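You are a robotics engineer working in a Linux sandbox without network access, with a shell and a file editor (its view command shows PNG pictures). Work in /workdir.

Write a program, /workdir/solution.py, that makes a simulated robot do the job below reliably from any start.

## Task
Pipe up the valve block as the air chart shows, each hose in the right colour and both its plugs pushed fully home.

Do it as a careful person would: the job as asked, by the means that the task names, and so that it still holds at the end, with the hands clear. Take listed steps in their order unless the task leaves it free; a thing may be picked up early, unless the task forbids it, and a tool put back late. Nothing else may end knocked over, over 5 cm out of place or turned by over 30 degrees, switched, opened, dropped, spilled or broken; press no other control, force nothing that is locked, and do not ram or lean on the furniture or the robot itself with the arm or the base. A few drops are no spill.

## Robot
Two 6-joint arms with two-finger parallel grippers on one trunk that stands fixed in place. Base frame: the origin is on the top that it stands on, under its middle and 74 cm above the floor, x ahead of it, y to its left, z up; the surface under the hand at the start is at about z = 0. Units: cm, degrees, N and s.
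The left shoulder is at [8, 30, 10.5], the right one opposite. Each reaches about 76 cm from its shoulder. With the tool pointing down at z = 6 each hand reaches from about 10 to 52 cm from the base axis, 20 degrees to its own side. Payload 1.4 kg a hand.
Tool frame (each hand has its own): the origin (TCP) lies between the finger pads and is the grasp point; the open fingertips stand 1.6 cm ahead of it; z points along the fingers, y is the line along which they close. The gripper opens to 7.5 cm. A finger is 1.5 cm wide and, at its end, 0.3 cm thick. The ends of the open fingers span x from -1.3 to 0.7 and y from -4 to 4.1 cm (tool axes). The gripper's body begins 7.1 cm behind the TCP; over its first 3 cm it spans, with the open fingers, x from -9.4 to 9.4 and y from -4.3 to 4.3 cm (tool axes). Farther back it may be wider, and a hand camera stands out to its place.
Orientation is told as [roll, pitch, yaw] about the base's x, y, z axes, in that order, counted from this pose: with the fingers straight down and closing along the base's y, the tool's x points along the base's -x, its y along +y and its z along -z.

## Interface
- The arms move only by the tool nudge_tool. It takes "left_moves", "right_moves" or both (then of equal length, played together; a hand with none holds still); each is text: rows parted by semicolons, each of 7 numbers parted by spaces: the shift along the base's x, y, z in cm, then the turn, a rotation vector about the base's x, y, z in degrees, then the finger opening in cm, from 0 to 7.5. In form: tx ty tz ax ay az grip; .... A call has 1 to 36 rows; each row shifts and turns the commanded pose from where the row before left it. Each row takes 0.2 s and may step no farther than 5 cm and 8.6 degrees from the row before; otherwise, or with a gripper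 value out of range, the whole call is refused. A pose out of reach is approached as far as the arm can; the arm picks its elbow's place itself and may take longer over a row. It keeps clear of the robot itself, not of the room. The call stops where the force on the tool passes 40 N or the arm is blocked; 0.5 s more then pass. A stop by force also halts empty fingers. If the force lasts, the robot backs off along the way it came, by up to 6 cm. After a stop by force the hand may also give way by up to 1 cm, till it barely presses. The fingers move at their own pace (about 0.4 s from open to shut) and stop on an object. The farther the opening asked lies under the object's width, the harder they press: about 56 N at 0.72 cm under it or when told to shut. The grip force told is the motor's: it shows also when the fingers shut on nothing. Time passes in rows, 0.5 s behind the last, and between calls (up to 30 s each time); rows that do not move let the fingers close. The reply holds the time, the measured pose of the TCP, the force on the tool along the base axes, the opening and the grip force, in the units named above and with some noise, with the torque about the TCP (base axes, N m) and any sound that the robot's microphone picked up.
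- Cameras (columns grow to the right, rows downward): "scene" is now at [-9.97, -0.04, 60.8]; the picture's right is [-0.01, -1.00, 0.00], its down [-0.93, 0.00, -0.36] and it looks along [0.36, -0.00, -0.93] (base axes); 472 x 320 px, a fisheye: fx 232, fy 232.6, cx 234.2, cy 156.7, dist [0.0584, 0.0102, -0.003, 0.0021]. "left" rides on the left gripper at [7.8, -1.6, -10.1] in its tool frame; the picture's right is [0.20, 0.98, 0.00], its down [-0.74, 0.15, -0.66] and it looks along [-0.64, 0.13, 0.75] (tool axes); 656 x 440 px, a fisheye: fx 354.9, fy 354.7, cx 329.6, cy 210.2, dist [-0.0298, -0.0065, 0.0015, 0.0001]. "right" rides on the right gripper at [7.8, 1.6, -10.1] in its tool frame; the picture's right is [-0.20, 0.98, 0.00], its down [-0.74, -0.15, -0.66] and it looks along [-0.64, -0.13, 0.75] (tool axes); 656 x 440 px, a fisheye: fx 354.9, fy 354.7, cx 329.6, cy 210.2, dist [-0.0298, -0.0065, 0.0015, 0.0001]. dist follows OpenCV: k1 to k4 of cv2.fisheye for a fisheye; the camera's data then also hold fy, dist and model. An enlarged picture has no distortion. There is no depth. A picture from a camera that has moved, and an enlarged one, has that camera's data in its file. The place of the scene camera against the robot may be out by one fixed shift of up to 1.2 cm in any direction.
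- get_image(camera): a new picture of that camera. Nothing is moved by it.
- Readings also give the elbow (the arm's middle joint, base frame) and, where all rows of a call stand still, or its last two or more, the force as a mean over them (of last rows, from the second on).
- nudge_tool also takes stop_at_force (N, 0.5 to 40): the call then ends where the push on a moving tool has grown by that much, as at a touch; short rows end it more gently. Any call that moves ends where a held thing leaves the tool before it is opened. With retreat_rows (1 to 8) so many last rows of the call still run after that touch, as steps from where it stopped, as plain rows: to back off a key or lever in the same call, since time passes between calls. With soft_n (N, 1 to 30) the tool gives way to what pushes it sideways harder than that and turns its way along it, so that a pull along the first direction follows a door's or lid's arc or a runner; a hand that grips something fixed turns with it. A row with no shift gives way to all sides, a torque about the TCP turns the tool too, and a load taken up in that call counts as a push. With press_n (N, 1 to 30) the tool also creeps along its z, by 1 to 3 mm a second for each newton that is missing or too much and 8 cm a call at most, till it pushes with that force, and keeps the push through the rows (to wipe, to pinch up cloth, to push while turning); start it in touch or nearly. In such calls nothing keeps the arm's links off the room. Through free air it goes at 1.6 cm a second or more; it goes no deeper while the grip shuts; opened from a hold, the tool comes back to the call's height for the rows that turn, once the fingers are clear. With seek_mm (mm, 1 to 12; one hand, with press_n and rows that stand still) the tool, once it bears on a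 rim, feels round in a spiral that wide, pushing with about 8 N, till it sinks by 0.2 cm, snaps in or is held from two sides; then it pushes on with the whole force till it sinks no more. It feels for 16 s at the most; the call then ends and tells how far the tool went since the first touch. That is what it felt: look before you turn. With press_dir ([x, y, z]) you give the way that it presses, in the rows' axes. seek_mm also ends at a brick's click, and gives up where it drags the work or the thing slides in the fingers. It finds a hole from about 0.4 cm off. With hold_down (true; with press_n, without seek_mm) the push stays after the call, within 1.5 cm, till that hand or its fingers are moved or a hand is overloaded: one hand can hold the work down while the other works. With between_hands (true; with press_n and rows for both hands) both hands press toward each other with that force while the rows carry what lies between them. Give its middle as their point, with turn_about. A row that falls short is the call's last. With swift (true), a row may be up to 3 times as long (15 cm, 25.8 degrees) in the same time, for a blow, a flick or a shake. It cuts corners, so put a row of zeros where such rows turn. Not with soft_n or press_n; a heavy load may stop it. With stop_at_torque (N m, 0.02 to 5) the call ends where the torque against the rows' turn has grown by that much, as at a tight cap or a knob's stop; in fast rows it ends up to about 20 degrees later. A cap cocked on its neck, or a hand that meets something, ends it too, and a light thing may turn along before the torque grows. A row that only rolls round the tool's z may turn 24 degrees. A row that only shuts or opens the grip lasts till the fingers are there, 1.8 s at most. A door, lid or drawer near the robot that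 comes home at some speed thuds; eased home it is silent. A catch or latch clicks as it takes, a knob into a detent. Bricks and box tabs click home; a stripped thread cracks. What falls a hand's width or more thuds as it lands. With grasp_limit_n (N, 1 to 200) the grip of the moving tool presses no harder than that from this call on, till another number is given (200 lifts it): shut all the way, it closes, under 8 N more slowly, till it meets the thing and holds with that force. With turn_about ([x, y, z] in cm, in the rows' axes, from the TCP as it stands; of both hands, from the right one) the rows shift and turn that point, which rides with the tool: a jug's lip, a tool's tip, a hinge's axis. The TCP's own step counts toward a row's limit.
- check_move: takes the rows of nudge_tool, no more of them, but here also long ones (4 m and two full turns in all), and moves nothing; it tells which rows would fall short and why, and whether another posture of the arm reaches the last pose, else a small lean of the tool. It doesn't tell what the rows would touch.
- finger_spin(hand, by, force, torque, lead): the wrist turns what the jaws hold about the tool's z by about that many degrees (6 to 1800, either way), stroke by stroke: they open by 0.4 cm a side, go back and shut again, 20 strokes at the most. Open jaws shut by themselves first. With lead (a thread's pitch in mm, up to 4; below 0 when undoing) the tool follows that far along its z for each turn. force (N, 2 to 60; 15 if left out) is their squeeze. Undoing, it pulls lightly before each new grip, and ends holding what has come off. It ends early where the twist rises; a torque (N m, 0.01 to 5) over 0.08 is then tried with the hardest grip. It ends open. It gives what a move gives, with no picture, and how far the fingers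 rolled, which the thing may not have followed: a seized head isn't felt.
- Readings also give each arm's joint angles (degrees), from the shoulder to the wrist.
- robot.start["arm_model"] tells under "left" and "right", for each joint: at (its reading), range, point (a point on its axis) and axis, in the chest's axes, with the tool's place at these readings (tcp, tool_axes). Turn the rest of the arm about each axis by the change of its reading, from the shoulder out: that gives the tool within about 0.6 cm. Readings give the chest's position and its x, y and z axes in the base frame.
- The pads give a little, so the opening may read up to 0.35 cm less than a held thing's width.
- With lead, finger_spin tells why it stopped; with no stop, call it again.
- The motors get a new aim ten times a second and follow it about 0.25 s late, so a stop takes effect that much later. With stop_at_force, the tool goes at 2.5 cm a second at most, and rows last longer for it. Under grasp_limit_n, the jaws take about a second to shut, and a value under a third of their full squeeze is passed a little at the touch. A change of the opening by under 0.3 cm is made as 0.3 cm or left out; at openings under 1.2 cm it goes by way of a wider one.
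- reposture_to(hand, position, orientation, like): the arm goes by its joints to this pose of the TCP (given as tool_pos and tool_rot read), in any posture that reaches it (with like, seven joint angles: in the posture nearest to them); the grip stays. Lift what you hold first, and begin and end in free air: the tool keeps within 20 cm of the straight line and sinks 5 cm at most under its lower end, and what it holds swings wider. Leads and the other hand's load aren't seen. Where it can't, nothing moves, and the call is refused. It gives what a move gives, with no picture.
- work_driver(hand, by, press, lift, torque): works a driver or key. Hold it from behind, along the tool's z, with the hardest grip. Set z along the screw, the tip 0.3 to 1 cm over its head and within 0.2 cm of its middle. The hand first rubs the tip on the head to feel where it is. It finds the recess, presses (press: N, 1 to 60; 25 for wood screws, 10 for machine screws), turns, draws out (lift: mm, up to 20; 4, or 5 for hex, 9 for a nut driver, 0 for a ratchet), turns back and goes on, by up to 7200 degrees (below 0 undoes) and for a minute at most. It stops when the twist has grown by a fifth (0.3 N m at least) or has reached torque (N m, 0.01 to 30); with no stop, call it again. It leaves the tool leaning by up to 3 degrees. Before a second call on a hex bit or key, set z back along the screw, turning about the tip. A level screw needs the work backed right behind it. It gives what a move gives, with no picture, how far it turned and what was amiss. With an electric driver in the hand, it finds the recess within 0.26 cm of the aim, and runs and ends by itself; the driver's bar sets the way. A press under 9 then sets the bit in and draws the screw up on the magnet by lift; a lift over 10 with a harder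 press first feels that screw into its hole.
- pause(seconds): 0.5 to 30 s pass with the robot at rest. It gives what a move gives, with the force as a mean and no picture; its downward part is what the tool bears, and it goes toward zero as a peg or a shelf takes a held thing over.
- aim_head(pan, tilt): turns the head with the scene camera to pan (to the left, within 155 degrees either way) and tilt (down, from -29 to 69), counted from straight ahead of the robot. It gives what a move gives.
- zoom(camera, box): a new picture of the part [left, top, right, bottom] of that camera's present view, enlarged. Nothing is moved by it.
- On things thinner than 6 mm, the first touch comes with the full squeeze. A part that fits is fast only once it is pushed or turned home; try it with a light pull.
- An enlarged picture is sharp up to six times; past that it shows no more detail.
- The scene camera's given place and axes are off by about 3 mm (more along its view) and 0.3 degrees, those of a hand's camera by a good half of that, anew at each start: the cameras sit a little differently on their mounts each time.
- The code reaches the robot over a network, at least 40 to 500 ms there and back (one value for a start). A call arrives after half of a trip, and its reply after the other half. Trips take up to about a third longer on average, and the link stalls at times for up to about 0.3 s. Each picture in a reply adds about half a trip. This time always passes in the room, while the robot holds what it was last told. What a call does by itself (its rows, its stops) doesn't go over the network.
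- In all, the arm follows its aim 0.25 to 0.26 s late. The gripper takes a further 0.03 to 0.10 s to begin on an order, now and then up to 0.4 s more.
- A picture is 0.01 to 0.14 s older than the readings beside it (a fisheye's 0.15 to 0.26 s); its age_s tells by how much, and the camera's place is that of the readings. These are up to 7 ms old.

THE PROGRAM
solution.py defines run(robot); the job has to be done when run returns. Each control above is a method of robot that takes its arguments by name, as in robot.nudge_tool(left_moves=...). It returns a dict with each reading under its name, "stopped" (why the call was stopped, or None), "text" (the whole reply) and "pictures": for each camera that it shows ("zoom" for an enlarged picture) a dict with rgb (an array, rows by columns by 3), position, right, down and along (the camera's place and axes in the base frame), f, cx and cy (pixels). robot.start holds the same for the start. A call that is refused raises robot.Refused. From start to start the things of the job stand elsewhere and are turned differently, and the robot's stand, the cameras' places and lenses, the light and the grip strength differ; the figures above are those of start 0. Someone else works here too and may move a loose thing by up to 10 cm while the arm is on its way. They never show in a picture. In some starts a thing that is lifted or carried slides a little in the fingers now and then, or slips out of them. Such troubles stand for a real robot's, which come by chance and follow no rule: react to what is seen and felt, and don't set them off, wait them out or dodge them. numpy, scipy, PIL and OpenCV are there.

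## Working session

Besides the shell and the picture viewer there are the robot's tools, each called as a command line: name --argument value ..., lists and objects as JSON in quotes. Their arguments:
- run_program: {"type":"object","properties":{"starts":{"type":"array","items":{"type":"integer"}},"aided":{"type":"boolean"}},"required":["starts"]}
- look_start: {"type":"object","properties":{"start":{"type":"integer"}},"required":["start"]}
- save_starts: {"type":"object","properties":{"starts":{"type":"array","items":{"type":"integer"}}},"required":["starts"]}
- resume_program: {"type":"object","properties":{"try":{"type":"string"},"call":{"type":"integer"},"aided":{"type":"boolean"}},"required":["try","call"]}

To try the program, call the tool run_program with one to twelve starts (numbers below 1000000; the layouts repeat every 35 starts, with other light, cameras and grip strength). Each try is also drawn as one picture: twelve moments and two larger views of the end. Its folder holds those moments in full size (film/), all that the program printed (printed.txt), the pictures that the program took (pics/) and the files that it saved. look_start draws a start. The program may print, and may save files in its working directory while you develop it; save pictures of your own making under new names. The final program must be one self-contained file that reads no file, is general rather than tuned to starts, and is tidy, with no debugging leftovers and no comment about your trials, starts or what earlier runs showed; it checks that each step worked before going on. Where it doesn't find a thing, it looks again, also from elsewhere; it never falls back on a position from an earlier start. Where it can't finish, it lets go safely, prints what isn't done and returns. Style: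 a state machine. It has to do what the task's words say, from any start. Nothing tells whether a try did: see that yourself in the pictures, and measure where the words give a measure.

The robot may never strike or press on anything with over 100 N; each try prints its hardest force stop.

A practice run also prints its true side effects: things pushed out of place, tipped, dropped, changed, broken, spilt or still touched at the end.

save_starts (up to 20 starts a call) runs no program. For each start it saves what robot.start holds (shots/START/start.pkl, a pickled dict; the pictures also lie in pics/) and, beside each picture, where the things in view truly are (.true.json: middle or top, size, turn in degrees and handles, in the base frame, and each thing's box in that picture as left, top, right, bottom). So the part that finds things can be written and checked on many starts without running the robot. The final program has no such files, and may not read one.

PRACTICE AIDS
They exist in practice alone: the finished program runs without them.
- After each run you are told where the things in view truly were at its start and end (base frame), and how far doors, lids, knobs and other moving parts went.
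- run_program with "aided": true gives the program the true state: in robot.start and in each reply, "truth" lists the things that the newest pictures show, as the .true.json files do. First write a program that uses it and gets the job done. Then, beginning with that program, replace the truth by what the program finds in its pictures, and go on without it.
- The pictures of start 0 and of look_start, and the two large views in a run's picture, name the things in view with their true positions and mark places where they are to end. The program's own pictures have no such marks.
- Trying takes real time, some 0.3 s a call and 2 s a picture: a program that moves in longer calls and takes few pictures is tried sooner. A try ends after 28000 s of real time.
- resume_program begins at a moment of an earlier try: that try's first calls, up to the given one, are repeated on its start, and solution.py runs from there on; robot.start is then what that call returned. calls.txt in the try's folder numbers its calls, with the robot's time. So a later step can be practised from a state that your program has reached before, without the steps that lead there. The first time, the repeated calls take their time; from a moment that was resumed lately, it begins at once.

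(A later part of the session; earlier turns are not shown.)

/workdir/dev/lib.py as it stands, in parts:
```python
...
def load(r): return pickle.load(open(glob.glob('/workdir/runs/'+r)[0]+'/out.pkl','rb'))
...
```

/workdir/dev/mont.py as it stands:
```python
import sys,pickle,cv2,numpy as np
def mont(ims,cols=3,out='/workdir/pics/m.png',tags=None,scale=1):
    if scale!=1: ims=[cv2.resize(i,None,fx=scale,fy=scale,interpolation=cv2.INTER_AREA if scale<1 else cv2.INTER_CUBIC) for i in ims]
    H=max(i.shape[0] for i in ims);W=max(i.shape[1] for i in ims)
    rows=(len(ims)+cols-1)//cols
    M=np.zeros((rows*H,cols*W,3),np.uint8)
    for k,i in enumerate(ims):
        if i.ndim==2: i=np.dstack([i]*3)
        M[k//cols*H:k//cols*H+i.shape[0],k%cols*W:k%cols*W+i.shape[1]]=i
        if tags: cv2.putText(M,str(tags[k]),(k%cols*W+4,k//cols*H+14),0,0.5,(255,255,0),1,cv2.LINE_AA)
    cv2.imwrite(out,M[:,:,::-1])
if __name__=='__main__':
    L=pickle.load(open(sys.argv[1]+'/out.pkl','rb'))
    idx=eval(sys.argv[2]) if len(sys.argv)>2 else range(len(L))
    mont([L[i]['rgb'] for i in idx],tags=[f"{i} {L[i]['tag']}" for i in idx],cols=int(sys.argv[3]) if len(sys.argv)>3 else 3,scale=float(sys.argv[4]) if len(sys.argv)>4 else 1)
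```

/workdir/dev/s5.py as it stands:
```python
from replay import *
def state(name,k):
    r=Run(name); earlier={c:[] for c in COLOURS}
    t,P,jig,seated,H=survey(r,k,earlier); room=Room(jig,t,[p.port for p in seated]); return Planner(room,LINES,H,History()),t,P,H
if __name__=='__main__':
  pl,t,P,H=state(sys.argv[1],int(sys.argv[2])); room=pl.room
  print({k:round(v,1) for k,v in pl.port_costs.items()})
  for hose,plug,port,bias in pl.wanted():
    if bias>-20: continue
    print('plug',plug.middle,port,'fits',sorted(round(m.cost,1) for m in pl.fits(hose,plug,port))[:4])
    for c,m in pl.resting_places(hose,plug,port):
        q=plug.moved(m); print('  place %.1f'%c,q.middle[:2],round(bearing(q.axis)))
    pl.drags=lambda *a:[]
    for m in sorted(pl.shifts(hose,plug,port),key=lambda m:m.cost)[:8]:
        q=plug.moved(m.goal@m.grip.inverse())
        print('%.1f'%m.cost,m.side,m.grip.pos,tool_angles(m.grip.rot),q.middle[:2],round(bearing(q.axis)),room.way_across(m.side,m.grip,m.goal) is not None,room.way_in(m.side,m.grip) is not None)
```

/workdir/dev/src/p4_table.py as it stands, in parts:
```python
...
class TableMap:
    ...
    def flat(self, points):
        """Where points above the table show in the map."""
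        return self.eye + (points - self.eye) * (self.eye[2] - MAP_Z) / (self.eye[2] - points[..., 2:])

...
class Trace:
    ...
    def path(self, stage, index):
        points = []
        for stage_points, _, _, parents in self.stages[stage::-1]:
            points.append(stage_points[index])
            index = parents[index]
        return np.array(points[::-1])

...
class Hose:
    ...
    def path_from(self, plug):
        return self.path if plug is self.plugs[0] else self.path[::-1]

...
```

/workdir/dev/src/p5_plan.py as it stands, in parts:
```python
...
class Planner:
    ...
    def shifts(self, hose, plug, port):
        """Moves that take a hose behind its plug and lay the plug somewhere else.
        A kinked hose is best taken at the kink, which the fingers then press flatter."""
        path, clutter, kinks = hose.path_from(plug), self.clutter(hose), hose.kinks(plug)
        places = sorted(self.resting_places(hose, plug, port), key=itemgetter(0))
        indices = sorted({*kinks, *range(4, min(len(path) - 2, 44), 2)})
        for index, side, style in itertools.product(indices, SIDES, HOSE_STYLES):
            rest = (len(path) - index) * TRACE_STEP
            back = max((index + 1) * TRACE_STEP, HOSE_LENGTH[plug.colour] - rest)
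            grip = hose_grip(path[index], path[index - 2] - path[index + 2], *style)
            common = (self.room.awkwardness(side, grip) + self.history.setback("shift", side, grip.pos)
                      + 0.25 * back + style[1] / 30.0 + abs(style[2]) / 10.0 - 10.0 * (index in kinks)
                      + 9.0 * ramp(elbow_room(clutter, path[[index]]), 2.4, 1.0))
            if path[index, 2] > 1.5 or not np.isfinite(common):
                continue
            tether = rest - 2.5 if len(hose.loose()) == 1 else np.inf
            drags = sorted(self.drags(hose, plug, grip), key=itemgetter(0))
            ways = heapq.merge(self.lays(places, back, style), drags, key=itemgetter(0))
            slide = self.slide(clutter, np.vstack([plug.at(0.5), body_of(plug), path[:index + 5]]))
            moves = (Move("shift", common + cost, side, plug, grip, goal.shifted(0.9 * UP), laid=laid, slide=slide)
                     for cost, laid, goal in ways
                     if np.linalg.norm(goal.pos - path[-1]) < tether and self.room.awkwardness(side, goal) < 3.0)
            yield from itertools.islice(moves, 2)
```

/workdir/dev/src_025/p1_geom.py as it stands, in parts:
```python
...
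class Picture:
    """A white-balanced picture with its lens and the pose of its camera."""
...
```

resume_program --try "024_start289" --call 458

```text
start 289: the program ran to its end; ended at 1194 s after 192 calls; force stops 0; side effects: none; picture: runs/026_start289/film.png
truly, at the start (base frame, cm): blue air hose middle [33.5, 22.2, 0.4]; blue hose plug middle [32.6, 41.2, 0.6], turned -177.0 degrees; blue hose plug middle [34.8, 3.2, 0.7], turned 4.0 degrees; blue air hose middle [20.7, 30.9, 0.3]; blue hose plug middle [25.7, 49.2, 0.7], turned -19.0 degrees; blue hose plug middle [16.8, 12.3, 0.7], turned 165.0 degrees; orange air hose middle [32.0, -20.9, 0.4]; orange hose plug middle [30.5, -1.9, 1.2], turned 173.0 degrees; orange hose plug middle [34.6, -39.7, 0.6], turned 7.0 degrees; orange air hose middle [28.5, -10.4, 0.5]; orange hose plug middle [33.2, 7.9, 0.9], turned -26.0 degrees; orange hose plug middle [26.9, -29.3, 0.6], turned 178.0 degrees; white air hose middle [28.1, 10.5, 0.3]; white hose plug middle [23.3, 34.6, 0.7], turned 10.0 degrees; white hose plug middle [33.2, -13.5, 0.7], turned 10.0 degrees; blue stock tote middle [32.0, -55.0, 3.8], turned -90.0 degrees
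truly, at the end (base frame, cm): blue air hose middle [27.0, 18.5, 2.8]; blue air hose middle [20.7, 30.9, 0.3]; blue hose plug middle [25.7, 49.2, 0.7], turned -19.0 degrees; blue hose plug middle [16.8, 12.3, 0.7], turned -2.0 degrees; orange air hose middle [27.0, -7.8, 2.4]; orange air hose middle [27.7, -8.3, 3.0]; orange hose plug middle [36.8, -18.0, 4.5], turned -90.0 degrees; white air hose middle [24.1, -11.1, 1.6]; white hose plug middle [21.9, -31.7, 0.9], turned -71.0 degrees
Stopping, as too many moves have failed. Not done: white hose, blue hose.
```

```bash
cd /workdir/runs/026_start289; grep -E "MOVE|SNAG|BUG|RESULT|kink" log.txt | cut -c1-260; cd /workdir/dev; cat m3.py | head -40; cat shim.py | cut -c1-200 | head -40
```

```text
[12 804s p9] MOVE fit 0.00 right white [21.99  8.31  0.7 ] 112.50 port 4 (0, 0) grip [22.67  6.67  1.57] [112.5  38.    0. ] goal [30.4   4.64  5.37] laid None slide 0.00
[49 864s p22] RESULT True 1.64
[59 879s p28] MOVE shift 0.24 right white [ 21.65 -33.     0.7 ] 180.00 port None (0.0, 0.0) grip [ 23.65 -32.08   1.18] [-106.5    8.     0. ] goal [ 27.42 -27.91   2.08] laid [ 28.45 -31.76   0.7 ] slide 0.00
[78 923s p35] MOVE shift -0.20 right white [ 25.67 -31.74   0.7 ] -165.00 port None (0.0, 0.0) grip [ 27.72 -30.35   1.18] [-85.44   8.     0.  ] goal [ 29.22 -27.35   2.08] laid [ 30.58 -31.09   0.7 ] slide 0.00
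[97 966s p42] MOVE shift 5.41 right white [ 27.96 -31.33   0.7 ] -142.50 port None (0.0, 0.0) grip [ 29.59 -29.4    1.18] [-79.48   8.     0.  ] goal [ 27.86 -23.59   2.08] laid [ 29.21 -27.33   0.7 ] slide 0.00
[116 1011s p49] MOVE shift 6.88 right white [ 28.16 -31.53   0.7 ] -142.50 port None (0.0, 0.0) grip [ 29.71 -29.34   1.18] [-78.06   8.     0.  ] goal [ 23.51 -28.6    2.08] laid [ 23.86 -32.56   0.7 ] slide 0.00
[135 1055s p56] MOVE shift 7.84 right white [ 21.87 -32.14   0.7 ] -165.00 port None (0.0, 0.0) grip [ 24.14 -31.     1.18] [-95.9   8.    0. ] goal [ 26.49 -19.83   2.08] laid [ 27.85 -23.57   0.7 ] slide 0.00
[154 1102s p63] MOVE shift 13.11 right white [ 28.56 -31.73   0.7 ] -142.50 port None (0.0, 0.0) grip [ 30.11 -29.73   1.18] [-79.38   8.     0.  ] goal [ 26.49 -19.83   2.08] laid [ 27.85 -23.57   0.7 ] slide 0.00
[173 1149s p70] MOVE shift 14.71 right white [ 28.56 -31.73   0.7 ] -142.50 port None (0.0, 0.0) grip [ 30.14 -29.74   1.18] [-79.38   8.     0.  ] goal [ 23.51 -28.6    2.08] laid [ 23.86 -32.56   0.7 ] slide 0.00
from s5 import *
ims=[]
for name,k in eval(sys.argv[1]):
    pl,t,P,H=state(name,k); im=draw_map(t,P,H,[p for h in H for p in h.plugs]); m=pl.next_move()
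    px=lambda p:(int(im.shape[1]-1-t.cells(p)[0]),int(im.shape[0]-1-t.cells(p)[1]))
    if m:
        cv2.circle(im,px(m.grip.pos),9,(255,255,255),2); cv2.arrowedLine(im,px(m.grip.pos),px(m.goal.pos),(255,255,255),2,tipLength=.1)
        if m.laid: cv2.line(im,px(m.laid.at(0)),px(m.laid.at(4.5)),(0,0,0),4)
    im=im[:,200:1080].copy(); cv2.putText(im,'%s %d %s'%(name,k,'%s %s %.1f %s'%(m.kind,m.side,m.cost,tool_angles(m.grip.rot).round()) if m else None),(5,im.shape[0]-10),0,0.7,(255,255,0),2); ims.append(im)
if len(ims)%2: ims.append(ims[0]*0)
cv2.imwrite('/workdir/pics/m.png',np.vstack([np.hstack(ims[i:i+2]) for i in range(0,len(ims),2)])[...,::-1])

import base64 as _b, zlib as _z, json as _j
_D=_j.loads(_z.decompress(_b.b64decode('eJzkvcuS7UiSZfcrJTUOXjEY7IX+lZYeUChssjklZ/x5mhnO8XDoWifDSU4y4qaUZGQh/LwANX1u3fv//s//43/8b//5X/7jv/7Xs/+68nX2q41Wa+/1j/8ov9pZr3Mc5aytp37sa/W//TH/PP269n/KNdLRc77K
_init=Job.__init__
def _resume(self,robot):
    if robot.start["time_s"]<100: return _init(self,robot)
    robot.start=dict(robot.start); robot.start["pictures"]={c:robot.get_image(camera=c)["pictures"][c] for c in ("scene","left","right")}
    _init(self,robot); g=lambda M:[Landmark(np.array(a),np.array(b),s,np.array(p,np.float32)) for a,b,s,p in M]
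    self.jig=Pose(*map(np.array,_D["jig"])); self.rig.head_shift=np.array(_D["shift"]); self.face_marks=g(_D["face"]); self.chart_marks=g(_D["chart"]); self.head_aim=(0,52)
    self.lines=[Line("white",(4,9)),Line("blue",(1,2)),Line("blue",(0,3)),Line("orange",(5,8)),Line("orange",(6,7))]
    self.home={p:1.3 for p in range(10)}; self.history.moves=MOST_MOVES-8
    for s in SIDES: self.rig.grip[s]=OPENING
    def unfold():
        del self.unfold
        return self.check_fittings
    self.unfold=unfold
Job.__init__=_resume
```

```bash
cd /workdir/dev; cat k7.py; cat clean.py; sed -n '/def kinks/,/^$/p' src/p4_table.py; ls /workdir/runs/026_start289/pics | head -30; cat /workdir/runs/026_start289/log.txt | sed -n '40,120p' | cut -c1-200
```

```text
from replay import *
ims=[]
for name,ks in eval(sys.argv[1]):
    r=Run(name); L=[l for l in open(r.dir+'/log.txt') if 'MOVE' in l or 'STATE survey' in l]; k=-1; mv={}
    for l in L:
        if 'STATE' in l: k+=1
        else: mv[k]=np.array(re.search(r'grip \[(.*?)\]',l)[1].split(),float)
    for k,c in ks:
        v=r.surveys[k]; P=[r.pic(i) for i in range(v['pic']-2,v['pic']+1)]
        pts=sheet(np.array([*c,0.6]),-LEFT,-AHEAD,9,9,0.05); im=u8(mosaic(P,pts),0.8).copy()
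        g=mv[k]; cv2.circle(im,(int((c[1]-g[1]+9)/.05),int((c[0]-g[0]+9)/.05)),12,(255,0,0),2); cv2.putText(im,'%s %d'%(name,k),(5,20),0,.6,(255,255,0),2); ims.append(im)
while len(ims)%5: ims.append(ims[0]*0)
cv2.imwrite('/workdir/pics/m.png',np.vstack([np.hstack(ims[i:i+5]) for i in range(0,len(ims),5)])[...,::-1])
"""loads a try of the clean build from its pictures"""
from lib import *
import json,os
LINES=[Line('white',(4,9)),Line('blue',(1,2)),Line('blue',(0,3)),Line('orange',(5,8)),Line('orange',(6,7))]
class Clean:
    def __init__(s,name):
        s.dir=glob.glob('/workdir/runs/'+name)[0]; s.files={}
        for f in glob.glob(s.dir+'/pics/*.json'):
            n,kind=os.path.basename(f)[:-5].split('_'); s.files[int(n),kind]=f[:-5]
        s.calls={int(l.split()[0]):(float(l.split()[1]),l.split()[3]) for l in open(s.dir+'/calls.txt')}
        s.calls=collections.defaultdict(lambda:(0,""),s.calls)
        s.meta={k:json.load(open(f+'.json')) for k,f in s.files.items()}
        s.head=sorted(n for (n,kind),m in s.meta.items() if kind=='zoom' and m['position'][2]>50)
        s.shift=np.zeros(3)
        P=[s.pic(n) for n in s.head[:6]]
        jig=refine_jig(P[3:6],find_jig_roughly(P[:3])); s.shift=(PORT_Z-jig.pos[2])*UP; s.jig=jig.shifted(s.shift)
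        runs=[]
        for n in s.head:
            if runs and runs[-1][-1]==n-1: runs[-1].append(n)
            else: runs.append([n])
        s.blocks=runs
    def raw(s,n,kind):
        d=dict(s.meta[n,kind]); d['rgb']=cv2.imread(s.files[n,kind]+'.png')[...,::-1]; return d
    def pic(s,n):
        kind=next(k for m,k in s.files if m==n); d=s.raw(n,kind); g=None
        if kind=='zoom':
            cams=[(np.linalg.norm(np.subtract(s.meta[m,k]['position'],d['position']))>25,n-m,m,k) for m,k in s.files if k!='zoom' and m<n and (k=='scene')==(d['position'][2]>50)]
            _,_,m,k=min(cams); g=Picture(s.raw(m,k)).gains
        P=Picture(d,g)
        if d['position'][2]>50: P.pose=P.pose.shifted(s.shift)
        return P
    def table(s,k):
        P=[s.pic(n) for n in s.blocks[k][-3:]]; return TableMap(P,np.array([22,2,0]),23,64),P
    def seated(s,k):
        b=s.blocks[k]
        if k==0: return []
        if len(b)<6: return s.seated(k-1)
        faces=[s.pic(n) for n in b[:3]]; out=[]
        for line in LINES:
            for port in line.ports:
                p=best_view(faces,s.jig.place(port_point(port))); d=seated_depth(p,s.jig,port,line.colour)
                if find_bore(p,s.jig.inverse()@p.pose,port,0.2)[1]<=0.73 and d is not None: out.append(plug_in_port(s.jig,port,line.colour,min(d,HOME_DEPTH)))
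        return out
    def state(s,k,earlier=None):
        t,P=s.table(k); seated=s.seated(k)
        H=map_hoses(t,s.jig,LINES,seated,earlier or {c:[] for c in COLOURS})
        return Planner(Room(s.jig,t,[p.port for p in seated]),LINES,H,History()),t,P,H
    def sheet(s,ks,cols=2,x=(200,1080),overlay=True,scale=1,out='/workdir/pics/m.png'):
        ims=[]
        for k in ks:
            m=None
            if overlay:
                pl,t,P,H=s.state(k); im=draw_map(t,P,H,[p for h in H for p in h.plugs]); m=pl.next_move()
            else: t,P=s.table(k); im=draw_map(t,P)
            px=lambda p:(int(im.shape[1]-1-t.cells(p)[0]),int(im.shape[0]-1-t.cells(p)[1]))
            if m:
                cv2.circle(im,px(m.grip.pos),9,(255,255,255),2); cv2.arrowedLine(im,px(m.grip.pos),px(m.goal.pos),(255,255,255),2,tipLength=.1)
                if m.laid: cv2.line(im,px(m.laid.at(0)),px(m.laid.at(4.5)),(0,0,0),4)
            im=im[:,x[0]:x[1]].copy(); cv2.putText(im,'k%d call %d %.0fs %s'%(k,s.blocks[k][-1],s.calls[s.blocks[k][-1]][0],'%s %s %.1f slide %.1f'%(m.kind,m.side,m.cost,m.slide) if m else ''),(5,im.shape[0]-10),0,0.7,(255,255,0),2); ims.append(im)
        while len(ims)%cols: ims.append(ims[0]*0)
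        im=np.vstack([np.hstack(ims[i:i+cols]) for i in range(0,len(ims),cols)])
        cv2.imwrite(out,cv2.resize(im,None,fx=scale,fy=scale,interpolation=cv2.INTER_AREA)[...,::-1])
if __name__=='__main__':
    c=Clean(sys.argv[1]); print([(k,b[-1],len(b),c.calls[b[-1]][0]) for k,b in enumerate(c.blocks)])
    if len(sys.argv)>2: c.sheet(*eval(sys.argv[2]))
    def kinks(self, plug):
        """The index, counted from a plug, of a bend close behind it that is too sharp to spring back."""
        points = np.vstack([plug.at(PLUG_LENGTH - TRACE_STEP * np.array([[2], [1], [0]])), self.path_from(plug)[:12]])
        bearings = np.array([bearing(chord) for chord in points[3:] - points[:-3]])
        bends = np.abs(wrap(bearings[3:] - bearings[:-3]))
        return [max(int(bends.argmax()), 2)] if plug.score and bends.max(initial=0.0) > 42.0 else []

503_scene.json
503_scene.png
504_left.json
504_left.png
505_right.json
505_right.png
508_scene.json
508_scene.png
509_zoom.json
509_zoom.png
510_zoom.json
510_zoom.png
511_zoom.json
511_zoom.png
512_zoom.json
512_zoom.png
513_zoom.json
513_zoom.png
514_zoom.json
514_zoom.png
517_right.json
517_right.png
518_zoom.json
518_zoom.png
520_zoom.json
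520_zoom.png
522_zoom.json
522_zoom.png
527_right.json
527_right.png
[26 838s p14]    . right n 4 [30.0, 4.91, 4.23] [0.9, -37.4, -1.6] F [0.65, 0.86, 0.28] w 1.17  
[27 838s p15] held [ 0.17 -0.03  0.04] along -0.11 pitch -0.10 0.54 white
[27 838s p15] STATE align
[28 838s p16]    support [19]
[28 838s p16]    tip [-3.33 -0.27 -1.39] tilt [ 0.   -0.16 -0.57] tool [-0.58 38.06 -0.5 ]
[29 841s p16]    . right n 6 [31.49, 5.28, 5.71] [2.5, -38.1, -3.0] F [-0.91, -1.26, -0.52] w 1.17  
[30 841s p17]    support [23]
[30 841s p17]    tip [-2.07  0.25  0.12] tilt [ 0.   -0.87 -0.73] tool [-0.72 38.77  0.76]
[31 843s p17]    . right n 4 [32.6, 4.99, 5.85] [1.9, -37.3, -2.0] F [-1.23, -2.46, -0.34] w 1.17  
[32 843s p18]    support [23]
[32 843s p18]    tip [-0.99  0.03  0.25] tilt [ 0.   -0.06 -0.08] tool [-0.08 37.96  0.38]
[33 844s p18]    . right n 3 [32.97, 4.95, 5.66] [1.3, -37.2, -1.5] F [-1.12, -2.22, -0.72] w 1.17  
[34 844s p19]    support [21]
[34 844s p19]    tip [-0.62 -0.04  0.04] tilt [ 0.    0.14 -0.02] tool [-0.02 37.76 -0.14]
[35 846s p19]    . right n 3 [33.26, 5.1, 5.77] [1.5, -37.3, -1.6] F [-1.29, -2.76, -0.52] w 1.17  
[36 846s p20]    support [23]
[36 846s p20]    tip [-0.31  0.1   0.15] tilt [ 0.    0.05 -0.02] tool [-0.02 37.85  0.04]
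[36 846s p20] STATE push
[37 848s p20]    . right n 3 [33.73, 5.01, 5.78] [1.3, -37.2, -1.5] F [-1.67, -2.31, -0.29] w 1.17  
[37 848s p20]    bear 0.00 travel 0.41
[38 849s p20]    . right n 4 [33.88, 5.04, 5.72] [1.2, -37.3, -1.4] F [-1.98, -1.76, -1.4] w 1.17  
[38 849s p20]    bear 3.00 travel 0.56
[39 850s p20]    . right n 4 [34.14, 4.99, 5.73] [1.2, -37.7, -1.5] F [-4.74, -1.92, -2.54] w 1.17  
[39 850s p20]    bear 6.00 travel 0.83
[40 852s p20]    . right n 4 [34.37, 4.97, 5.75] [1.0, -37.8, -1.4] F [-7.45, -2.67, -1.99] w 1.17  
[40 852s p20]    bear 9.00 travel 1.06
[41 853s p20]    . right n 4 [34.85, 4.95, 5.77] [1.1, -38.1, -1.5] F [-8.34, -2.86, -4.07] w 1.17  
[41 853s p20]    bear 11.50 travel 1.55
[42 853s p21]    support [21]
[42 853s p21]    tip [1.02 0.03 0.04] tilt [ 0.   -0.3   0.22] tool [ 0.21 38.2  -0.52]
[43 855s p21]    . right n 5 [35.13, 4.87, 5.77] [0.7, -37.8, -1.2] F [-14.77, -3.01, -1.66] w 1.17  
[43 855s p21]    bear 14.00 travel 1.82
[44 856s p21]    . right n 4 [35.24, 4.84, 5.8] [0.5, -37.7, -1.1] F [-17.96, -3.94, -1.54] w 1.17  
[44 856s p21]    bear 16.00 travel 1.93
[45 858s p21]    . right n 4 [35.33, 4.8, 5.82] [0.5, -37.8, -1.2] F [-17.97, -0.41, 0.1] w 1.17  
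[45 858s p21]    bear 18.00 travel 2.02
[46 859s p21]    . right n 4 [35.69, 4.84, 5.84] [0.9, -38.2, -1.7] F [-16.62, -0.56, -0.26] w 1.17  ['heard: snap']
[46 859s p21]    bear 20.00 travel 2.39
[47 860s p21]    . right n 3 [35.8, 4.83, 5.83] [0.7, -38.1, -1.6] F [-22.43, -4.02, -1.93] w 1.17  
[47 860s p21]    bear 21.00 travel 2.50
[48 864s p21]    . right n 14 [35.29, 4.99, 5.72] [0.7, -36.6, -0.7] F [-2.23, -1.86, -1.34] w 1.17  
[48 864s p21]    bear 0.00 travel 1.96
[49 864s p22]    support [20]
[49 864s p22]    tip [1.64 0.04 0.02] tilt [-0.    0.85  0.45] tool [ 0.46 37.05 -0.72]
[49 864s p22] RESULT True 1.64
[49 864s p22] STATE release
[50 865s p22]    . right n 2 [35.24, 4.99, 5.58] [0.8, -36.6, -0.8] F [0.08, 0.94, 0.08] w 2.79  
[51 866s p22]    . right n 3 [33.61, 5.24, 7.74] [1.3, -36.5, -0.1] F [-0.2, 0.2, -1.7] w 2.79  
[51 866s p22] STATE withdraw
[52 874s p22]    . right n 36 [25.31, -49.99, 18.72] [-0.4, -30.0, -46.7] F [-0.7, 1.2, -2.1] w 2.79  
[53 879s p22]    . right n 20 [-21.44, -57.72, 19.34] [-0.2, -30.0, -135.4] F [0.3, 2.0, -2.2] w 2.79  
[53 879s p22] STATE check_fittings
[56 879s p25] port 4 1.66 bore 0.19 collar 0.60 1.49
[56 879s p25] port 1 1.66 bore 0.22 collar 0.63 1.55
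[56 879s p25] port 2 1.66 bore 0.22 collar 0.63 1.55
[56 879s p25] port 5 1.66 bore 0.18 collar 0.65 1.55
[56 879s p25] port 8 1.68 bore 0.16 collar 0.67 1.57
[56 879s p25] port 6 1.64 bore 0.17 collar 0.66 1.53
[56 879s p25] port 7 1.66 bore 0.18 collar 0.66 1.55
[56 879s p25] STATE survey
[59 879s p28]   hose blue [1, 2] 0
[59 879s p28]   hose orange [5, 8] 0
[59 879s p28]   hose orange [6, 7] 0
[59 879s p28]   hose blue [(17.3, 12.1, -105, 1.0), (26.6, 49.5, 68, 0.98)] 1
[59 879s p28]   hose white [4, (21.6, -33.0, 180, 0.39)] 1
[59 879s p28] STATE plan
[59 879s p28] MOVE shift 0.24 right white [ 21.65 -33.     0.7 ] 180.00 port None (0.0, 0.0) grip [ 23.65 -32.08   1.18] [-106.5    8.     0. ] goal [ 27.42 -27.91   2.08] laid [ 28.45 -31.76   0.7 ] 
[59 879s p28] STATE approach
[60 891s p28]    . right n 36 [25.65, -32.44, 12.83] [8.1, -11.4, -67.6] F [0.4, -0.1, 0.9] w 2.79  
[61 894s p28]    . right n 11 [23.32, -32.06, 6.33] [-0.6, -8.0, -106.2] F [0.9, -0.5, 0.8] w 2.79  
[61 894s p28] STATE take_hose
[62 894s p29] offset [-0.54  0.43 -0.05] 0.79
[63 895s p29]    . right n 3 [23.02, -31.61, 3.92] [-0.3, -8.0, -106.7] F [0.3, 0.1, 0.8] w 2.79  
[64 898s p29]    . right n 18 [22.97, -31.62, 1.63] [-0.2, -7.9, -106.9] F [-0.8, 0.4, 2.2] w 2.79 {'stop_at_force': 5} ["stopped in row 11 (right hand): the force on the tool changed by as much as wa
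[65 899s p29]    . right n 2 [22.95, -31.62, 1.65] [-0.3, -7.7, -107.1] F [-0.18, 0.74, 1.89] w 1.47  
[66 900s p29]    . right n 9 [22.94, -31.55, 1.64] [-0.3, -7.7, -106.9] F [-0.4, 0.6, 2.0] w 1.47 {'stop_at_force': 5} ["stopped in row 3 (right hand): the force on the tool changed by as much as was 
[67 901s p29]    . right n 2 [22.8, -31.43, 1.72] [-0.7, -7.6, -106.7] F [-0.35, 1.01, 4.49] w 1.32  
[67 901s p29] STATE shift
[68 909s p29]    . right n 14 [26.58, -27.4, 4.2] [0.2, -7.9, -74.8] F [0.2, -1.6, 1.3] w 1.23 {'stop_at_force': 12} 
[69 911s p29]    . right n 7 [26.58, -27.24, 2.53] [0.1, -7.9, -74.7] F [0.0, -1.2, -0.4] w 1.23 {'stop_at_force': 5} 
[69 911s p29] STATE release
```

```bash
cd /workdir/dev; grep -E "STATE shift" -B1 /workdir/runs/026_start289/log.txt /workdir/runs/025_start289/log.txt | grep " w " | cut -c1-200; cat > k9.py <<'E'
from lib import *
import json,os
ims=[]
for run in sys.argv[1:]:
    d='/workdir/runs/'+run
    meta={f[:-5]:json.load(open(f)) for f in sorted(glob.glob(d+'/pics/*.json'))}
    for f,m in meta.items():
        if f.endswith('_right') :
            if m['position'][0]<5: continue
            m=dict(m); m['rgb']=cv2.imread(f+'.png')[...,::-1]; P=Picture(m)
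            im=m['rgb'][60:380,150:520].copy(); cv2.putText(im,run[:3]+' '+os.path.basename(f),(5,20),0,.6,(255,255,0),2); ims.append(im)
print(len(ims))
while len(ims)%4: ims.append(ims[0]*0)
ims=ims[:16]
cv2.imwrite('/workdir/pics/m.png',np.vstack([np.hstack(ims[i:i+4]) for i in range(0,len(ims),4)])[...,::-1])
E
python k9.py 026_start289
```

```text
/workdir/runs/026_start289/log.txt-[67 901s p29]    . right n 2 [22.8, -31.43, 1.72] [-0.7, -7.6, -106.7] F [-0.35, 1.01, 4.49] w 1.32  
/workdir/runs/026_start289/log.txt-[86 945s p36]    . right n 2 [27.0, -29.98, 1.68] [-0.4, -8.0, -85.6] F [-1.03, 0.09, 4.21] w 1.26  
/workdir/runs/026_start289/log.txt-[105 988s p43]    . right n 2 [29.16, -29.06, 1.66] [-0.2, -8.1, -79.7] F [-0.79, 0.21, 3.09] w 1.17  
/workdir/runs/026_start289/log.txt-[124 1033s p50]    . right n 2 [29.3, -29.08, 1.63] [0.0, -8.2, -78.3] F [-0.27, -0.22, 3.09] w 1.17  
/workdir/runs/026_start289/log.txt-[143 1077s p57]    . right n 2 [23.66, -30.65, 1.66] [-0.1, -8.0, -96.4] F [-1.11, 0.51, 2.2] w 1.17  
/workdir/runs/026_start289/log.txt-[162 1124s p64]    . right n 2 [29.77, -29.39, 1.65] [0.2, -8.2, -79.6] F [0.06, 0.18, 1.78] w 1.20  
/workdir/runs/026_start289/log.txt-[181 1171s p71]    . right n 2 [29.79, -29.47, 1.66] [0.3, -8.0, -79.7] F [0.0, 0.18, 1.79] w 1.20  
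/workdir/runs/025_start289/log.txt-[20 946s p10]    . right n 2 [26.89, -28.87, 1.82] [-0.5, -7.8, -84.0] F [-0.51, -0.16, 8.68] w 0.81  
16
```

View /workdir/pics/m.png

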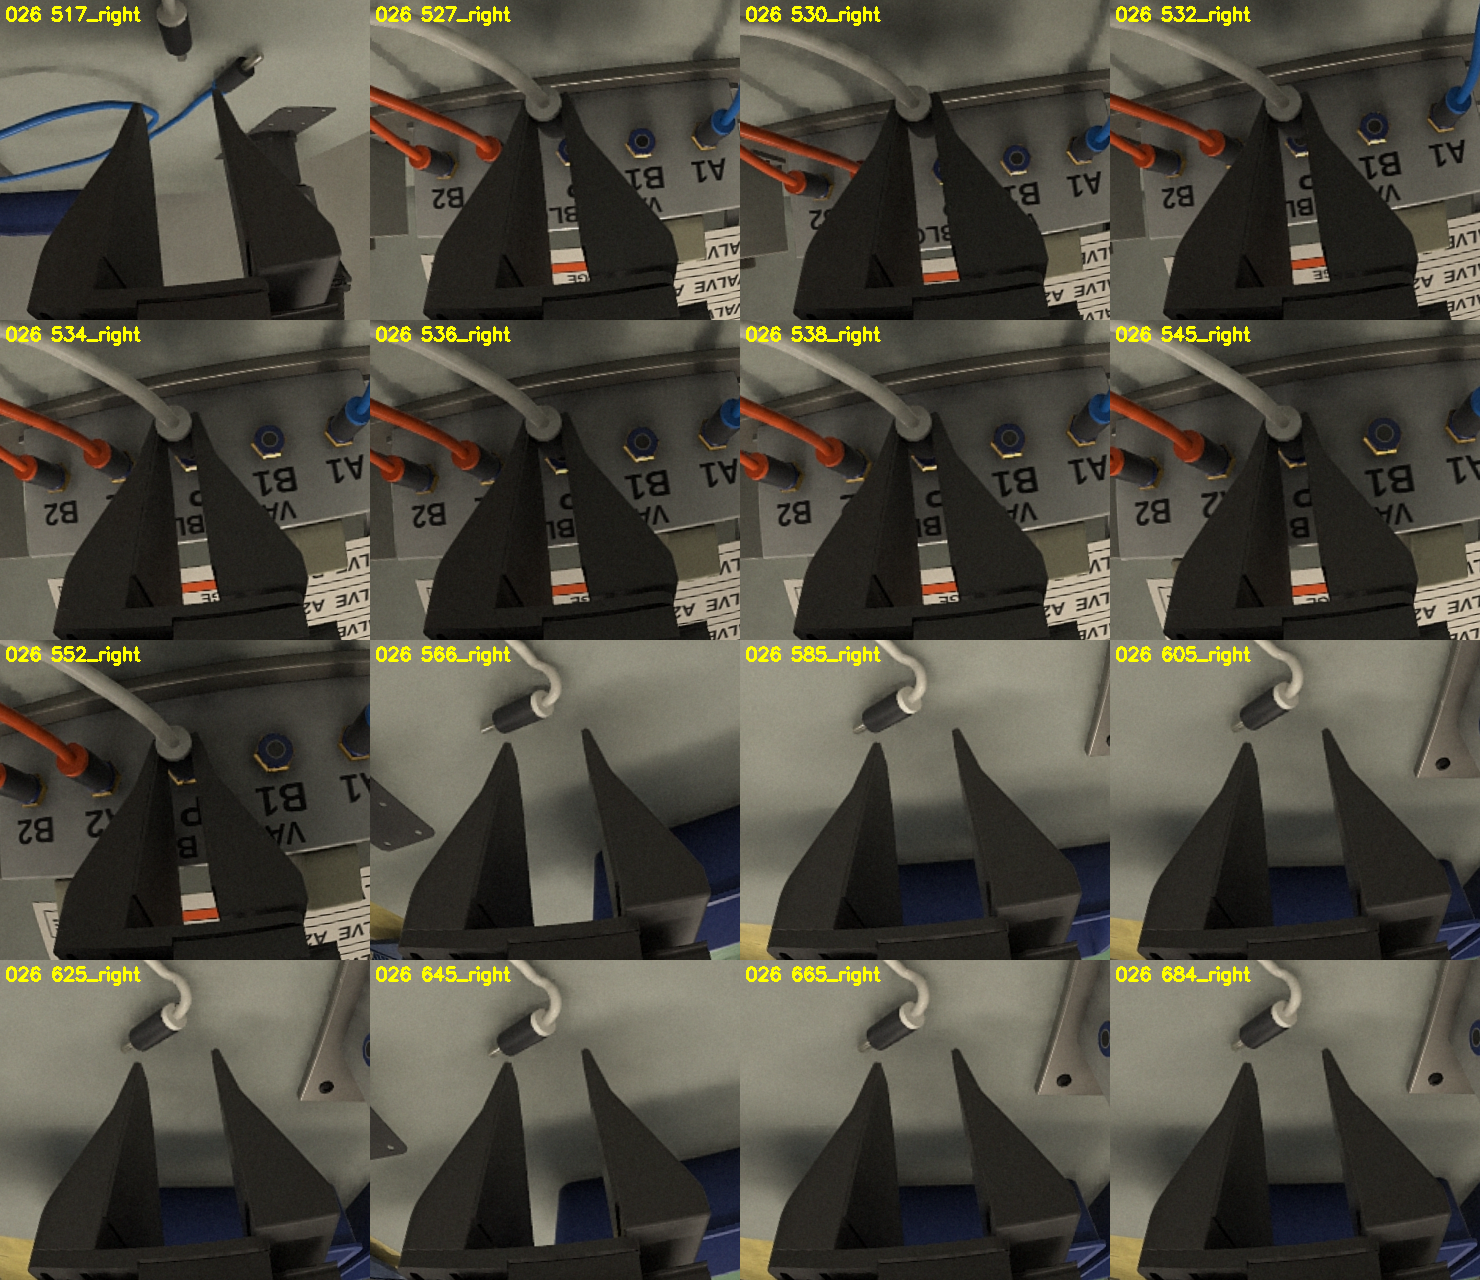

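```bash
cd /workdir/dev; python - <<'E'
p='src/p5_plan.py'; s=open(p).read()
s=s.replace('''        A kinked hose is best taken at the kink, which the fingers then press flatter."""
        path, clutter, kinks = hose.path_from(plug), self.clutter(hose), hose.kinks(plug)
''','''        A kinked hose is best taken at the kink, each time at another spot, for the fingers to press it flat."""
        path, clutter = hose.path_from(plug), self.clutter(hose)
        kinks = [index + self.history.fruitless % 3 for index in hose.kinks(plug)]
''')
open(p,'w').write(s)
E
grep -n "TRACE_STEP =" src/*.py; python clean.py 024_start289 "range(6,12),3,(150,1130),False,0.5"; ./build.sh dev dev/shim.py
```

```text
src/p4_table.py:7:TRACE_STEP = 0.6
[(0, 15, 10, 22.9), (1, 67, 6, 112.5), (2, 90, 6, 170.9), (3, 113, 6, 211.2), (4, 168, 6, 295.7), (5, 247, 6, 420.5), (6, 268, 6, 453.6), (7, 319, 6, 525.7), (8, 398, 6, 664.8), (9, 418, 6, 688.6), (10, 466, 6, 816.9), (11, 487, 6, 845.0), (12, 507, 6, 877.3), (13, 554, 6, 985.7), (14, 574, 6, 1033.4), (15, 594, 6, 1083.6), (16, 614, 6, 1138.8), (17, 634, 6, 1187.6), (18, 654, 6, 1226.2), (19, 673, 6, 1251.7), (20, 693, 6, 1285.2), (21, 750, 6, 1371.9), (22, 796, 6, 1488.0), (23, 816, 6, 1537.5), (24, 836, 6, 1586.2), (25, 855, 6, 1636.6), (26, 875, 6, 1684.0), (27, 894, 6, 1734.7), (28, 914, 6, 1776.4), (29, 933, 6, 1814.5), (30, 953, 6, 1865.4), (31, 966, 6, 1884.1), (32, 984, 6, 1896.2), (33, 1001, 6, 1908.2), (34, 1020, 6, 1920.5), (35, 1027, 3, 1924.6), (36, 1033, 3, 1928.6), (37, 1039, 3, 1932.8), (38, 1045, 3, 1936.7), (39, 1051, 3, 1940.8), (40, 1057, 3, 1944.7), (41, 1063, 3, 1948.9), (42, 1069, 3, 1953.0), (43, 1075, 3, 1957.1), (44, 1081, 3, 1961.0), (45, 1087, 3, 1965.2), (46, 1093, 3, 1969.2), (47, 1099, 3, 1973.1), (48, 1105, 3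, 1977.2), (49, 1111, 3, 1995.1), (50, 1117, 3, 2013.8), (51, 1123, 3, 2016.6), (52, 1129, 3, 2030.2), (53, 1135, 3, 2044.0), (54, 1141, 3, 0), (55, 1147, 3, 0), (56, 1153, 3, 0), (57, 1159, 3, 0), (58, 1165, 3, 0), (59, 1185, 6, 0), (60, 1198, 6, 0)]
2085 solution.py
```

View /workdir/pics/m.png

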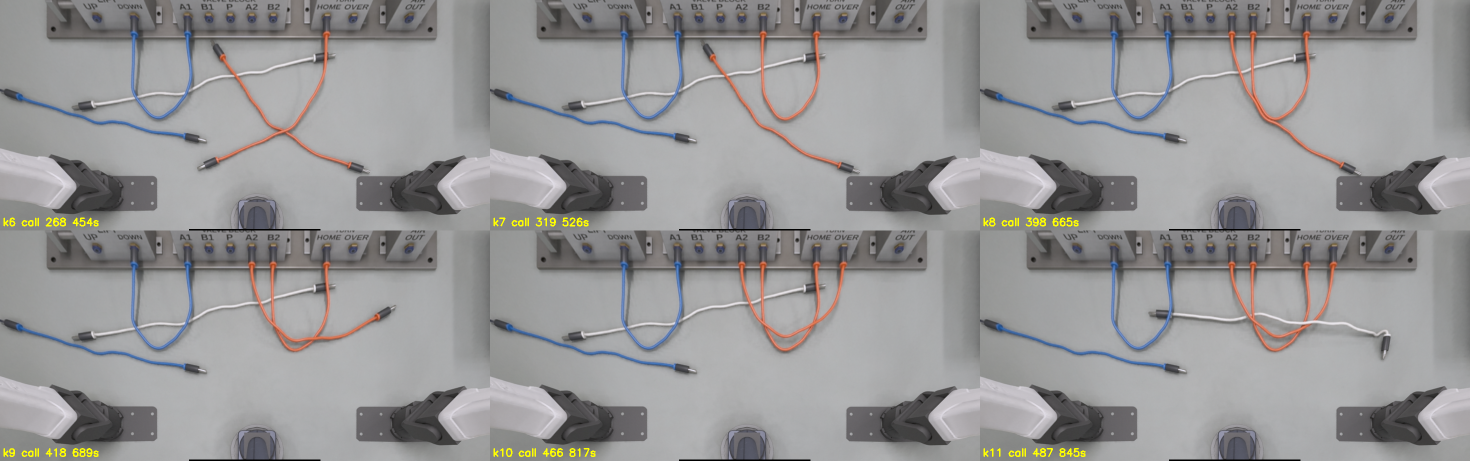

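```bash
cd /workdir/runs/024_start289; grep -n "aim_head" calls.txt | head -16; sed -n '405,425p' calls.txt | cut -c1-150
```

```text
2:2 8.4 s aim_head
963:963 1882.8 s aim_head
969:969 1886.8 s aim_head
975:975 1890.8 s aim_head
981:981 1894.9 s aim_head
987:987 1899.1 s aim_head
993:993 1902.9 s aim_head
999:999 1907.0 s aim_head
1005:1005 1911.0 s aim_head
1011:1011 1915.2 s aim_head
1017:1017 1919.2 s aim_head
1023:1023 1923.2 s aim_head
1029:1029 1927.2 s aim_head
1035:1035 1931.4 s aim_head
1041:1041 1935.3 s aim_head
1047:1047 1939.3 s aim_head
405 671.4 s nudge_tool
406 671.4 s get_image
407 672.9 s nudge_tool
408 674.5 s nudge_tool
409 676.1 s nudge_tool
410 677.7 s nudge_tool
411 679.3 s nudge_tool
412 679.4 s get_image
413 681.3 s nudge_tool
414 682.7 s nudge_tool
415 685.9 s nudge_tool
416 686.0 s get_image
417 687.4 s nudge_tool
418 688.6 s nudge_tool
419 696.5 s nudge_tool
420 698.6 s nudge_tool
421 698.7 s zoom
422 698.9 s zoom
423 699.0 s zoom
424 699.4 s zoom
425 699.6 s zoom
```

resume_program --try "024_start289" --call 458

```text
start 289: the program ran to its end; ended at 1329 s after 312 calls; force stops 1, the hardest at 70 N; side effects: none; picture: runs/027_start289/film.png
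truly, at the start (base frame, cm): blue air hose middle [33.5, 22.2, 0.4]; blue hose plug middle [32.6, 41.2, 0.6], turned -177.0 degrees; blue hose plug middle [34.8, 3.2, 0.7], turned 4.0 degrees; blue air hose middle [20.7, 30.9, 0.3]; blue hose plug middle [25.7, 49.2, 0.7], turned -19.0 degrees; blue hose plug middle [16.8, 12.3, 0.7], turned 165.0 degrees; orange air hose middle [32.0, -20.9, 0.4]; orange hose plug middle [30.5, -1.9, 1.2], turned 173.0 degrees; orange hose plug middle [34.6, -39.7, 0.6], turned 7.0 degrees; orange air hose middle [28.5, -10.4, 0.5]; orange hose plug middle [33.2, 7.9, 0.9], turned -26.0 degrees; orange hose plug middle [26.9, -29.3, 0.6], turned 178.0 degrees; white air hose middle [28.1, 10.5, 0.3]; white hose plug middle [23.3, 34.6, 0.7], turned 10.0 degrees; white hose plug middle [33.2, -13.5, 0.7], turned 10.0 degrees; blue stock tote middle [32.0, -55.0, 3.8], turned -90.0 degrees
truly, at the end (base frame, cm): blue air hose middle [27.1, 18.4, 2.5]; blue hose plug middle [36.8, 23.0, 4.5], turned 88.0 degrees; blue air hose middle [24.3, 18.5, 1.6]; blue hose plug middle [22.9, 35.7, 0.6], turned -15.0 degrees; orange air hose middle [26.9, -8.1, 2.8]; orange air hose middle [27.6, -8.5, 3.2]; orange hose plug middle [36.8, -18.0, 4.5], turned -90.0 degrees; white air hose middle [28.6, -12.8, 3.8]; white hose plug middle [36.8, -28.5, 4.5], turned 90.0 degrees
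Stopping, as too many moves have failed. Not done: blue hose.
```

resume_program --try "024_start289" --call 420

```text
start 289: the program ran to its end; ended at 1180 s after 275 calls; force stops 0; side effects: none; picture: runs/028_start289/film.png
truly, at the start (base frame, cm): blue air hose middle [33.5, 22.2, 0.4]; blue hose plug middle [32.6, 41.2, 0.6], turned -177.0 degrees; blue hose plug middle [34.8, 3.2, 0.7], turned 4.0 degrees; blue air hose middle [20.7, 30.9, 0.3]; blue hose plug middle [25.7, 49.2, 0.7], turned -19.0 degrees; blue hose plug middle [16.8, 12.3, 0.7], turned 165.0 degrees; orange air hose middle [32.0, -20.9, 0.4]; orange hose plug middle [30.5, -1.9, 1.2], turned 173.0 degrees; orange hose plug middle [34.6, -39.7, 0.6], turned 7.0 degrees; orange air hose middle [28.5, -10.4, 0.5]; orange hose plug middle [33.2, 7.9, 0.9], turned -26.0 degrees; orange hose plug middle [26.9, -29.3, 0.6], turned 178.0 degrees; white air hose middle [28.1, 10.5, 0.3]; white hose plug middle [23.3, 34.6, 0.7], turned 10.0 degrees; white hose plug middle [33.2, -13.5, 0.7], turned 10.0 degrees; blue stock tote middle [32.0, -55.0, 3.8], turned -90.0 degrees
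truly, at the end (base frame, cm): blue air hose middle [27.0, 18.5, 2.6]; blue hose plug middle [36.8, 23.0, 4.5], turned 90.0 degrees; blue hose plug middle [36.8, 13.0, 4.5], turned -92.0 degrees; blue air hose middle [28.0, 19.5, 3.3]; blue hose plug middle [36.8, 30.0, 4.5], turned -89.0 degrees; blue hose plug middle [36.8, 9.0, 4.5], turned -104.0 degrees; orange air hose middle [27.1, -7.7, 2.2]; orange air hose middle [27.7, -8.5, 3.2]; orange hose plug middle [36.9, -18.0, 4.5], turned -90.0 degrees; white air hose middle [21.8, -7.3, 1.5]; white hose plug middle [21.1, 10.7, 0.7], turned -9.0 degrees; white hose plug middle [23.3, -0.5, 0.8], turned 8.0 degrees
Stopping, as too many moves have failed. Not done: white hose.
```

```bash
cd /workdir/runs; for r in 027 028; do echo $r; grep -E "MOVE|SNAG|BUG|RESULT" ${r}_start289/log.txt | cut -c1-250; grep -E "STATE shift" -B1 ${r}_start289/log.txt | grep " w " | cut -c1-160; done; grep -n "40 N\|force on the tool passed\|blocked" 027_start289/log.txt | cut -c1-400
```

```text
027
[12 804s p9] MOVE fit 0.00 right white [21.99  8.31  0.7 ] 112.50 port 4 (0, 0) grip [22.67  6.67  1.57] [112.5  38.    0. ] goal [30.4   4.64  5.37] laid None slide 0.00
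[49 864s p22] RESULT True 1.61
[59 879s p28] MOVE shift 0.22 right white [ 21.85 -33.13   0.7 ] 172.50 port None (0.0, 0.0) grip [ 23.9  -32.46   1.18] [-103.38    8.      0.  ] goal [ 27.42 -27.91   2.08] laid [ 28.45 -31.76   0.7 ] slide 0.00
[78 922s p35] MOVE shift 0.59 right white [ 25.81 -32.99   0.7 ] -135.00 port None (0.0, 0.0) grip [ 27.72 -30.19   1.18] [-70.41   8.     0.  ] goal [ 29.01 -26.79   2.08] laid [ 30.58 -31.09   0.7 ] slide 0.00
[97 965s p42] MOVE shift -1.18 right white [ 27.87 -32.04   0.7 ] -127.50 port None (0.0, 0.0) grip [ 28.55 -27.85   1.02] [-49.51  36.     0.  ] goal [ 27.18 -21.74   1.92] laid [ 29.21 -27.33   0.7 ] slide 0.00
[116 1013s p49] MOVE fit 1.96 right white [ 31.27 -31.15   0.7 ] -82.50 port 9 (15, 0) grip [ 30.87 -29.43   1.57] [-67.5  38.    0. ] goal [ 30.37 -28.86   5.37] laid None slide 0.00
[152 1068s p63] RESULT True 1.65
[162 1080s p69] MOVE fit 0.04 left blue [17.26 12.07  0.7 ] -105.00 port 3 (0, 0) grip [17.72 13.79  1.57] [-105.   38.    0.] goal [30.41  8.64  5.37] laid None slide 0.00
[197 1138s p82] RESULT True 1.48
[207 1152s p88] MOVE fit 3.90 left blue [19.13 36.75  0.7 ] 97.50 port 0 (0, 14) grip [19.57 35.01  1.54] [97.5 38.  14. ] goal [30.43 29.64  5.37] laid None slide 0.00
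[241 1211s p100] RESULT False 1.06
[274 1248s p110] RESULT False 1.06
[274 1248s p110] SNAG the plug does not go home 
[293 1283s p116] MOVE shift 4.27 left blue [18.53 36.55  0.7 ] 97.50 port None (0.0, 0.0) grip [20.1  24.53  1.18] [-79.56   8.     0.  ] goal [23.45 23.2   2.08] laid [25.63 35.53  0.7 ] slide 0.00
[67 901s p29]    . right n 2 [23.1, -31.98, 2.23] [-0.3, -8.0, -103.0] F [0.47, -0.81, 6.75] w 0.33  ['heard: thud', 'stopped in row 1 (right hand): the force o
[86 944s p36]    . right n 2 [27.03, -29.9, 1.66] [-0.2, -7.8, -70.6] F [-0.13, -0.38, 1.48] w 1.17  
[105 988s p43]    . right n 2 [28.67, -27.56, 1.58] [0.2, -36.8, -49.9] F [-0.64, 0.65, 1.63] w 0.33  
[301 1305s p117]    . left n 2 [20.44, 23.48, 1.94] [0.1, -8.0, -79.8] F [-0.71, 0.11, 0.47] w 0.36  
028
[12 701s p9] MOVE shift 6.22 right white [ 33.67 -13.95   0.7 ] -82.50 port None (0.0, 0.0) grip [32.2  -7.08  1.2 ] [103.5   8.  -21. ] goal [ 23.67 -26.97   2.1 ] laid [ 27.   -33.95   0.7 ] slide 6.71
[20 725s p10] SNAG the fingers have missed the hose 
[29 739s p16] MOVE shift 11.01 right white [ 34.27 -13.75   0.7 ] -82.50 port None (0.0, 0.0) grip [32.77 -7.81  1.2 ] [106.5   8.  -21. ] goal [ 24.22 -27.84   2.1 ] laid [ 27.   -33.75   0.7 ] slide 7.00
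[37 764s p17] SNAG the fingers have missed the hose 
[46 777s p23] MOVE shift 10.57 left white [ 33.94 -13.93   0.7 ] -75.00 port None (0.0, 0.0) grip [32.13 -7.88  1.02] [-70.5  36.    0. ] goal [ 23.31 -23.81   1.92] laid [ 27.   -29.93   0.7 ] slide 6.94
[49 793s p24] SNAG the hose is not where it was 
[58 806s p30] MOVE fit 0.04 left blue [17.26 12.07  0.7 ] -105.00 port 3 (0, 0) grip [17.72 13.79  1.57] [-105.   38.    0.] goal [30.41  8.64  5.37] laid None slide 0.00
[95 867s p44] RESULT True 1.45
[105 881s p50] MOVE fit 3.90 left blue [19.13 36.75  0.7 ] 97.50 port 0 (0, 14) grip [19.57 35.01  1.54] [97.5 38.  14. ] goal [30.43 29.64  5.37] laid None slide 0.00
[140 937s p63] RESULT False 1.13
[172 972s p73] RESULT False 0.77
[172 972s p73] SNAG the plug does not go home 
[192 1009s p79] MOVE shift 5.48 left blue [18.73 36.75  0.7 ] 97.50 port None (0.0, 0.0) grip [20.09 25.87  1.18] [-78.06   8.     0.  ] goal [24.41 24.18  2.08] laid [28.29 34.82  0.7 ] slide 0.00
[211 1054s p86] MOVE fit 3.01 left blue [24.54 36.13  0.7 ] 75.00 port 0 (0, 0) grip [24.08 34.41  1.57] [75. 38.  0.] goal [30.43 29.64  5.37] laid None slide 0.00
[246 1111s p99] RESULT True 1.40
[255 1121s p105] MOVE shift 11.72 right white [ 34.14 -13.93   0.7 ] -75.00 port None (0.0, 0.0) grip [29.49  4.33  1.18] [93.  8.  0.] goal [ 24.76 -18.33   2.08] laid [ 27.   -37.93   0.7 ] slide 7.00
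[200 1032s p80]    . left n 2 [20.72, 24.86, 1.96] [0.2, -8.2, -78.5] F [0.17, -0.89, 0.27] w 0.36  
[263 1145s p106]    . right n 2 [29.06, 6.38, 2.13] [-0.4, -8.2, 93.2] F [-1.64, -3.1, 0.37] w 0.36  
116:[67 901s p29]    . right n 2 [23.1, -31.98, 2.23] [-0.3, -8.0, -103.0] F [0.47, -0.81, 6.75] w 0.33  ['heard: thud', 'stopped in row 1 (right hand): the force on the tool passed its limit at 70 N (the readings are from after the stop); the commanded pose is now the me']
492:[273 1248s p109]    . left n 4 [35.06, 30.12, 6.54] [3.1, -35.4, -4.9] F [-29.89, 0.23, 11.92] w 1.17  ['stopped in row 4 (left hand): the arm was blocked; the commanded pose is now the measured one']
```

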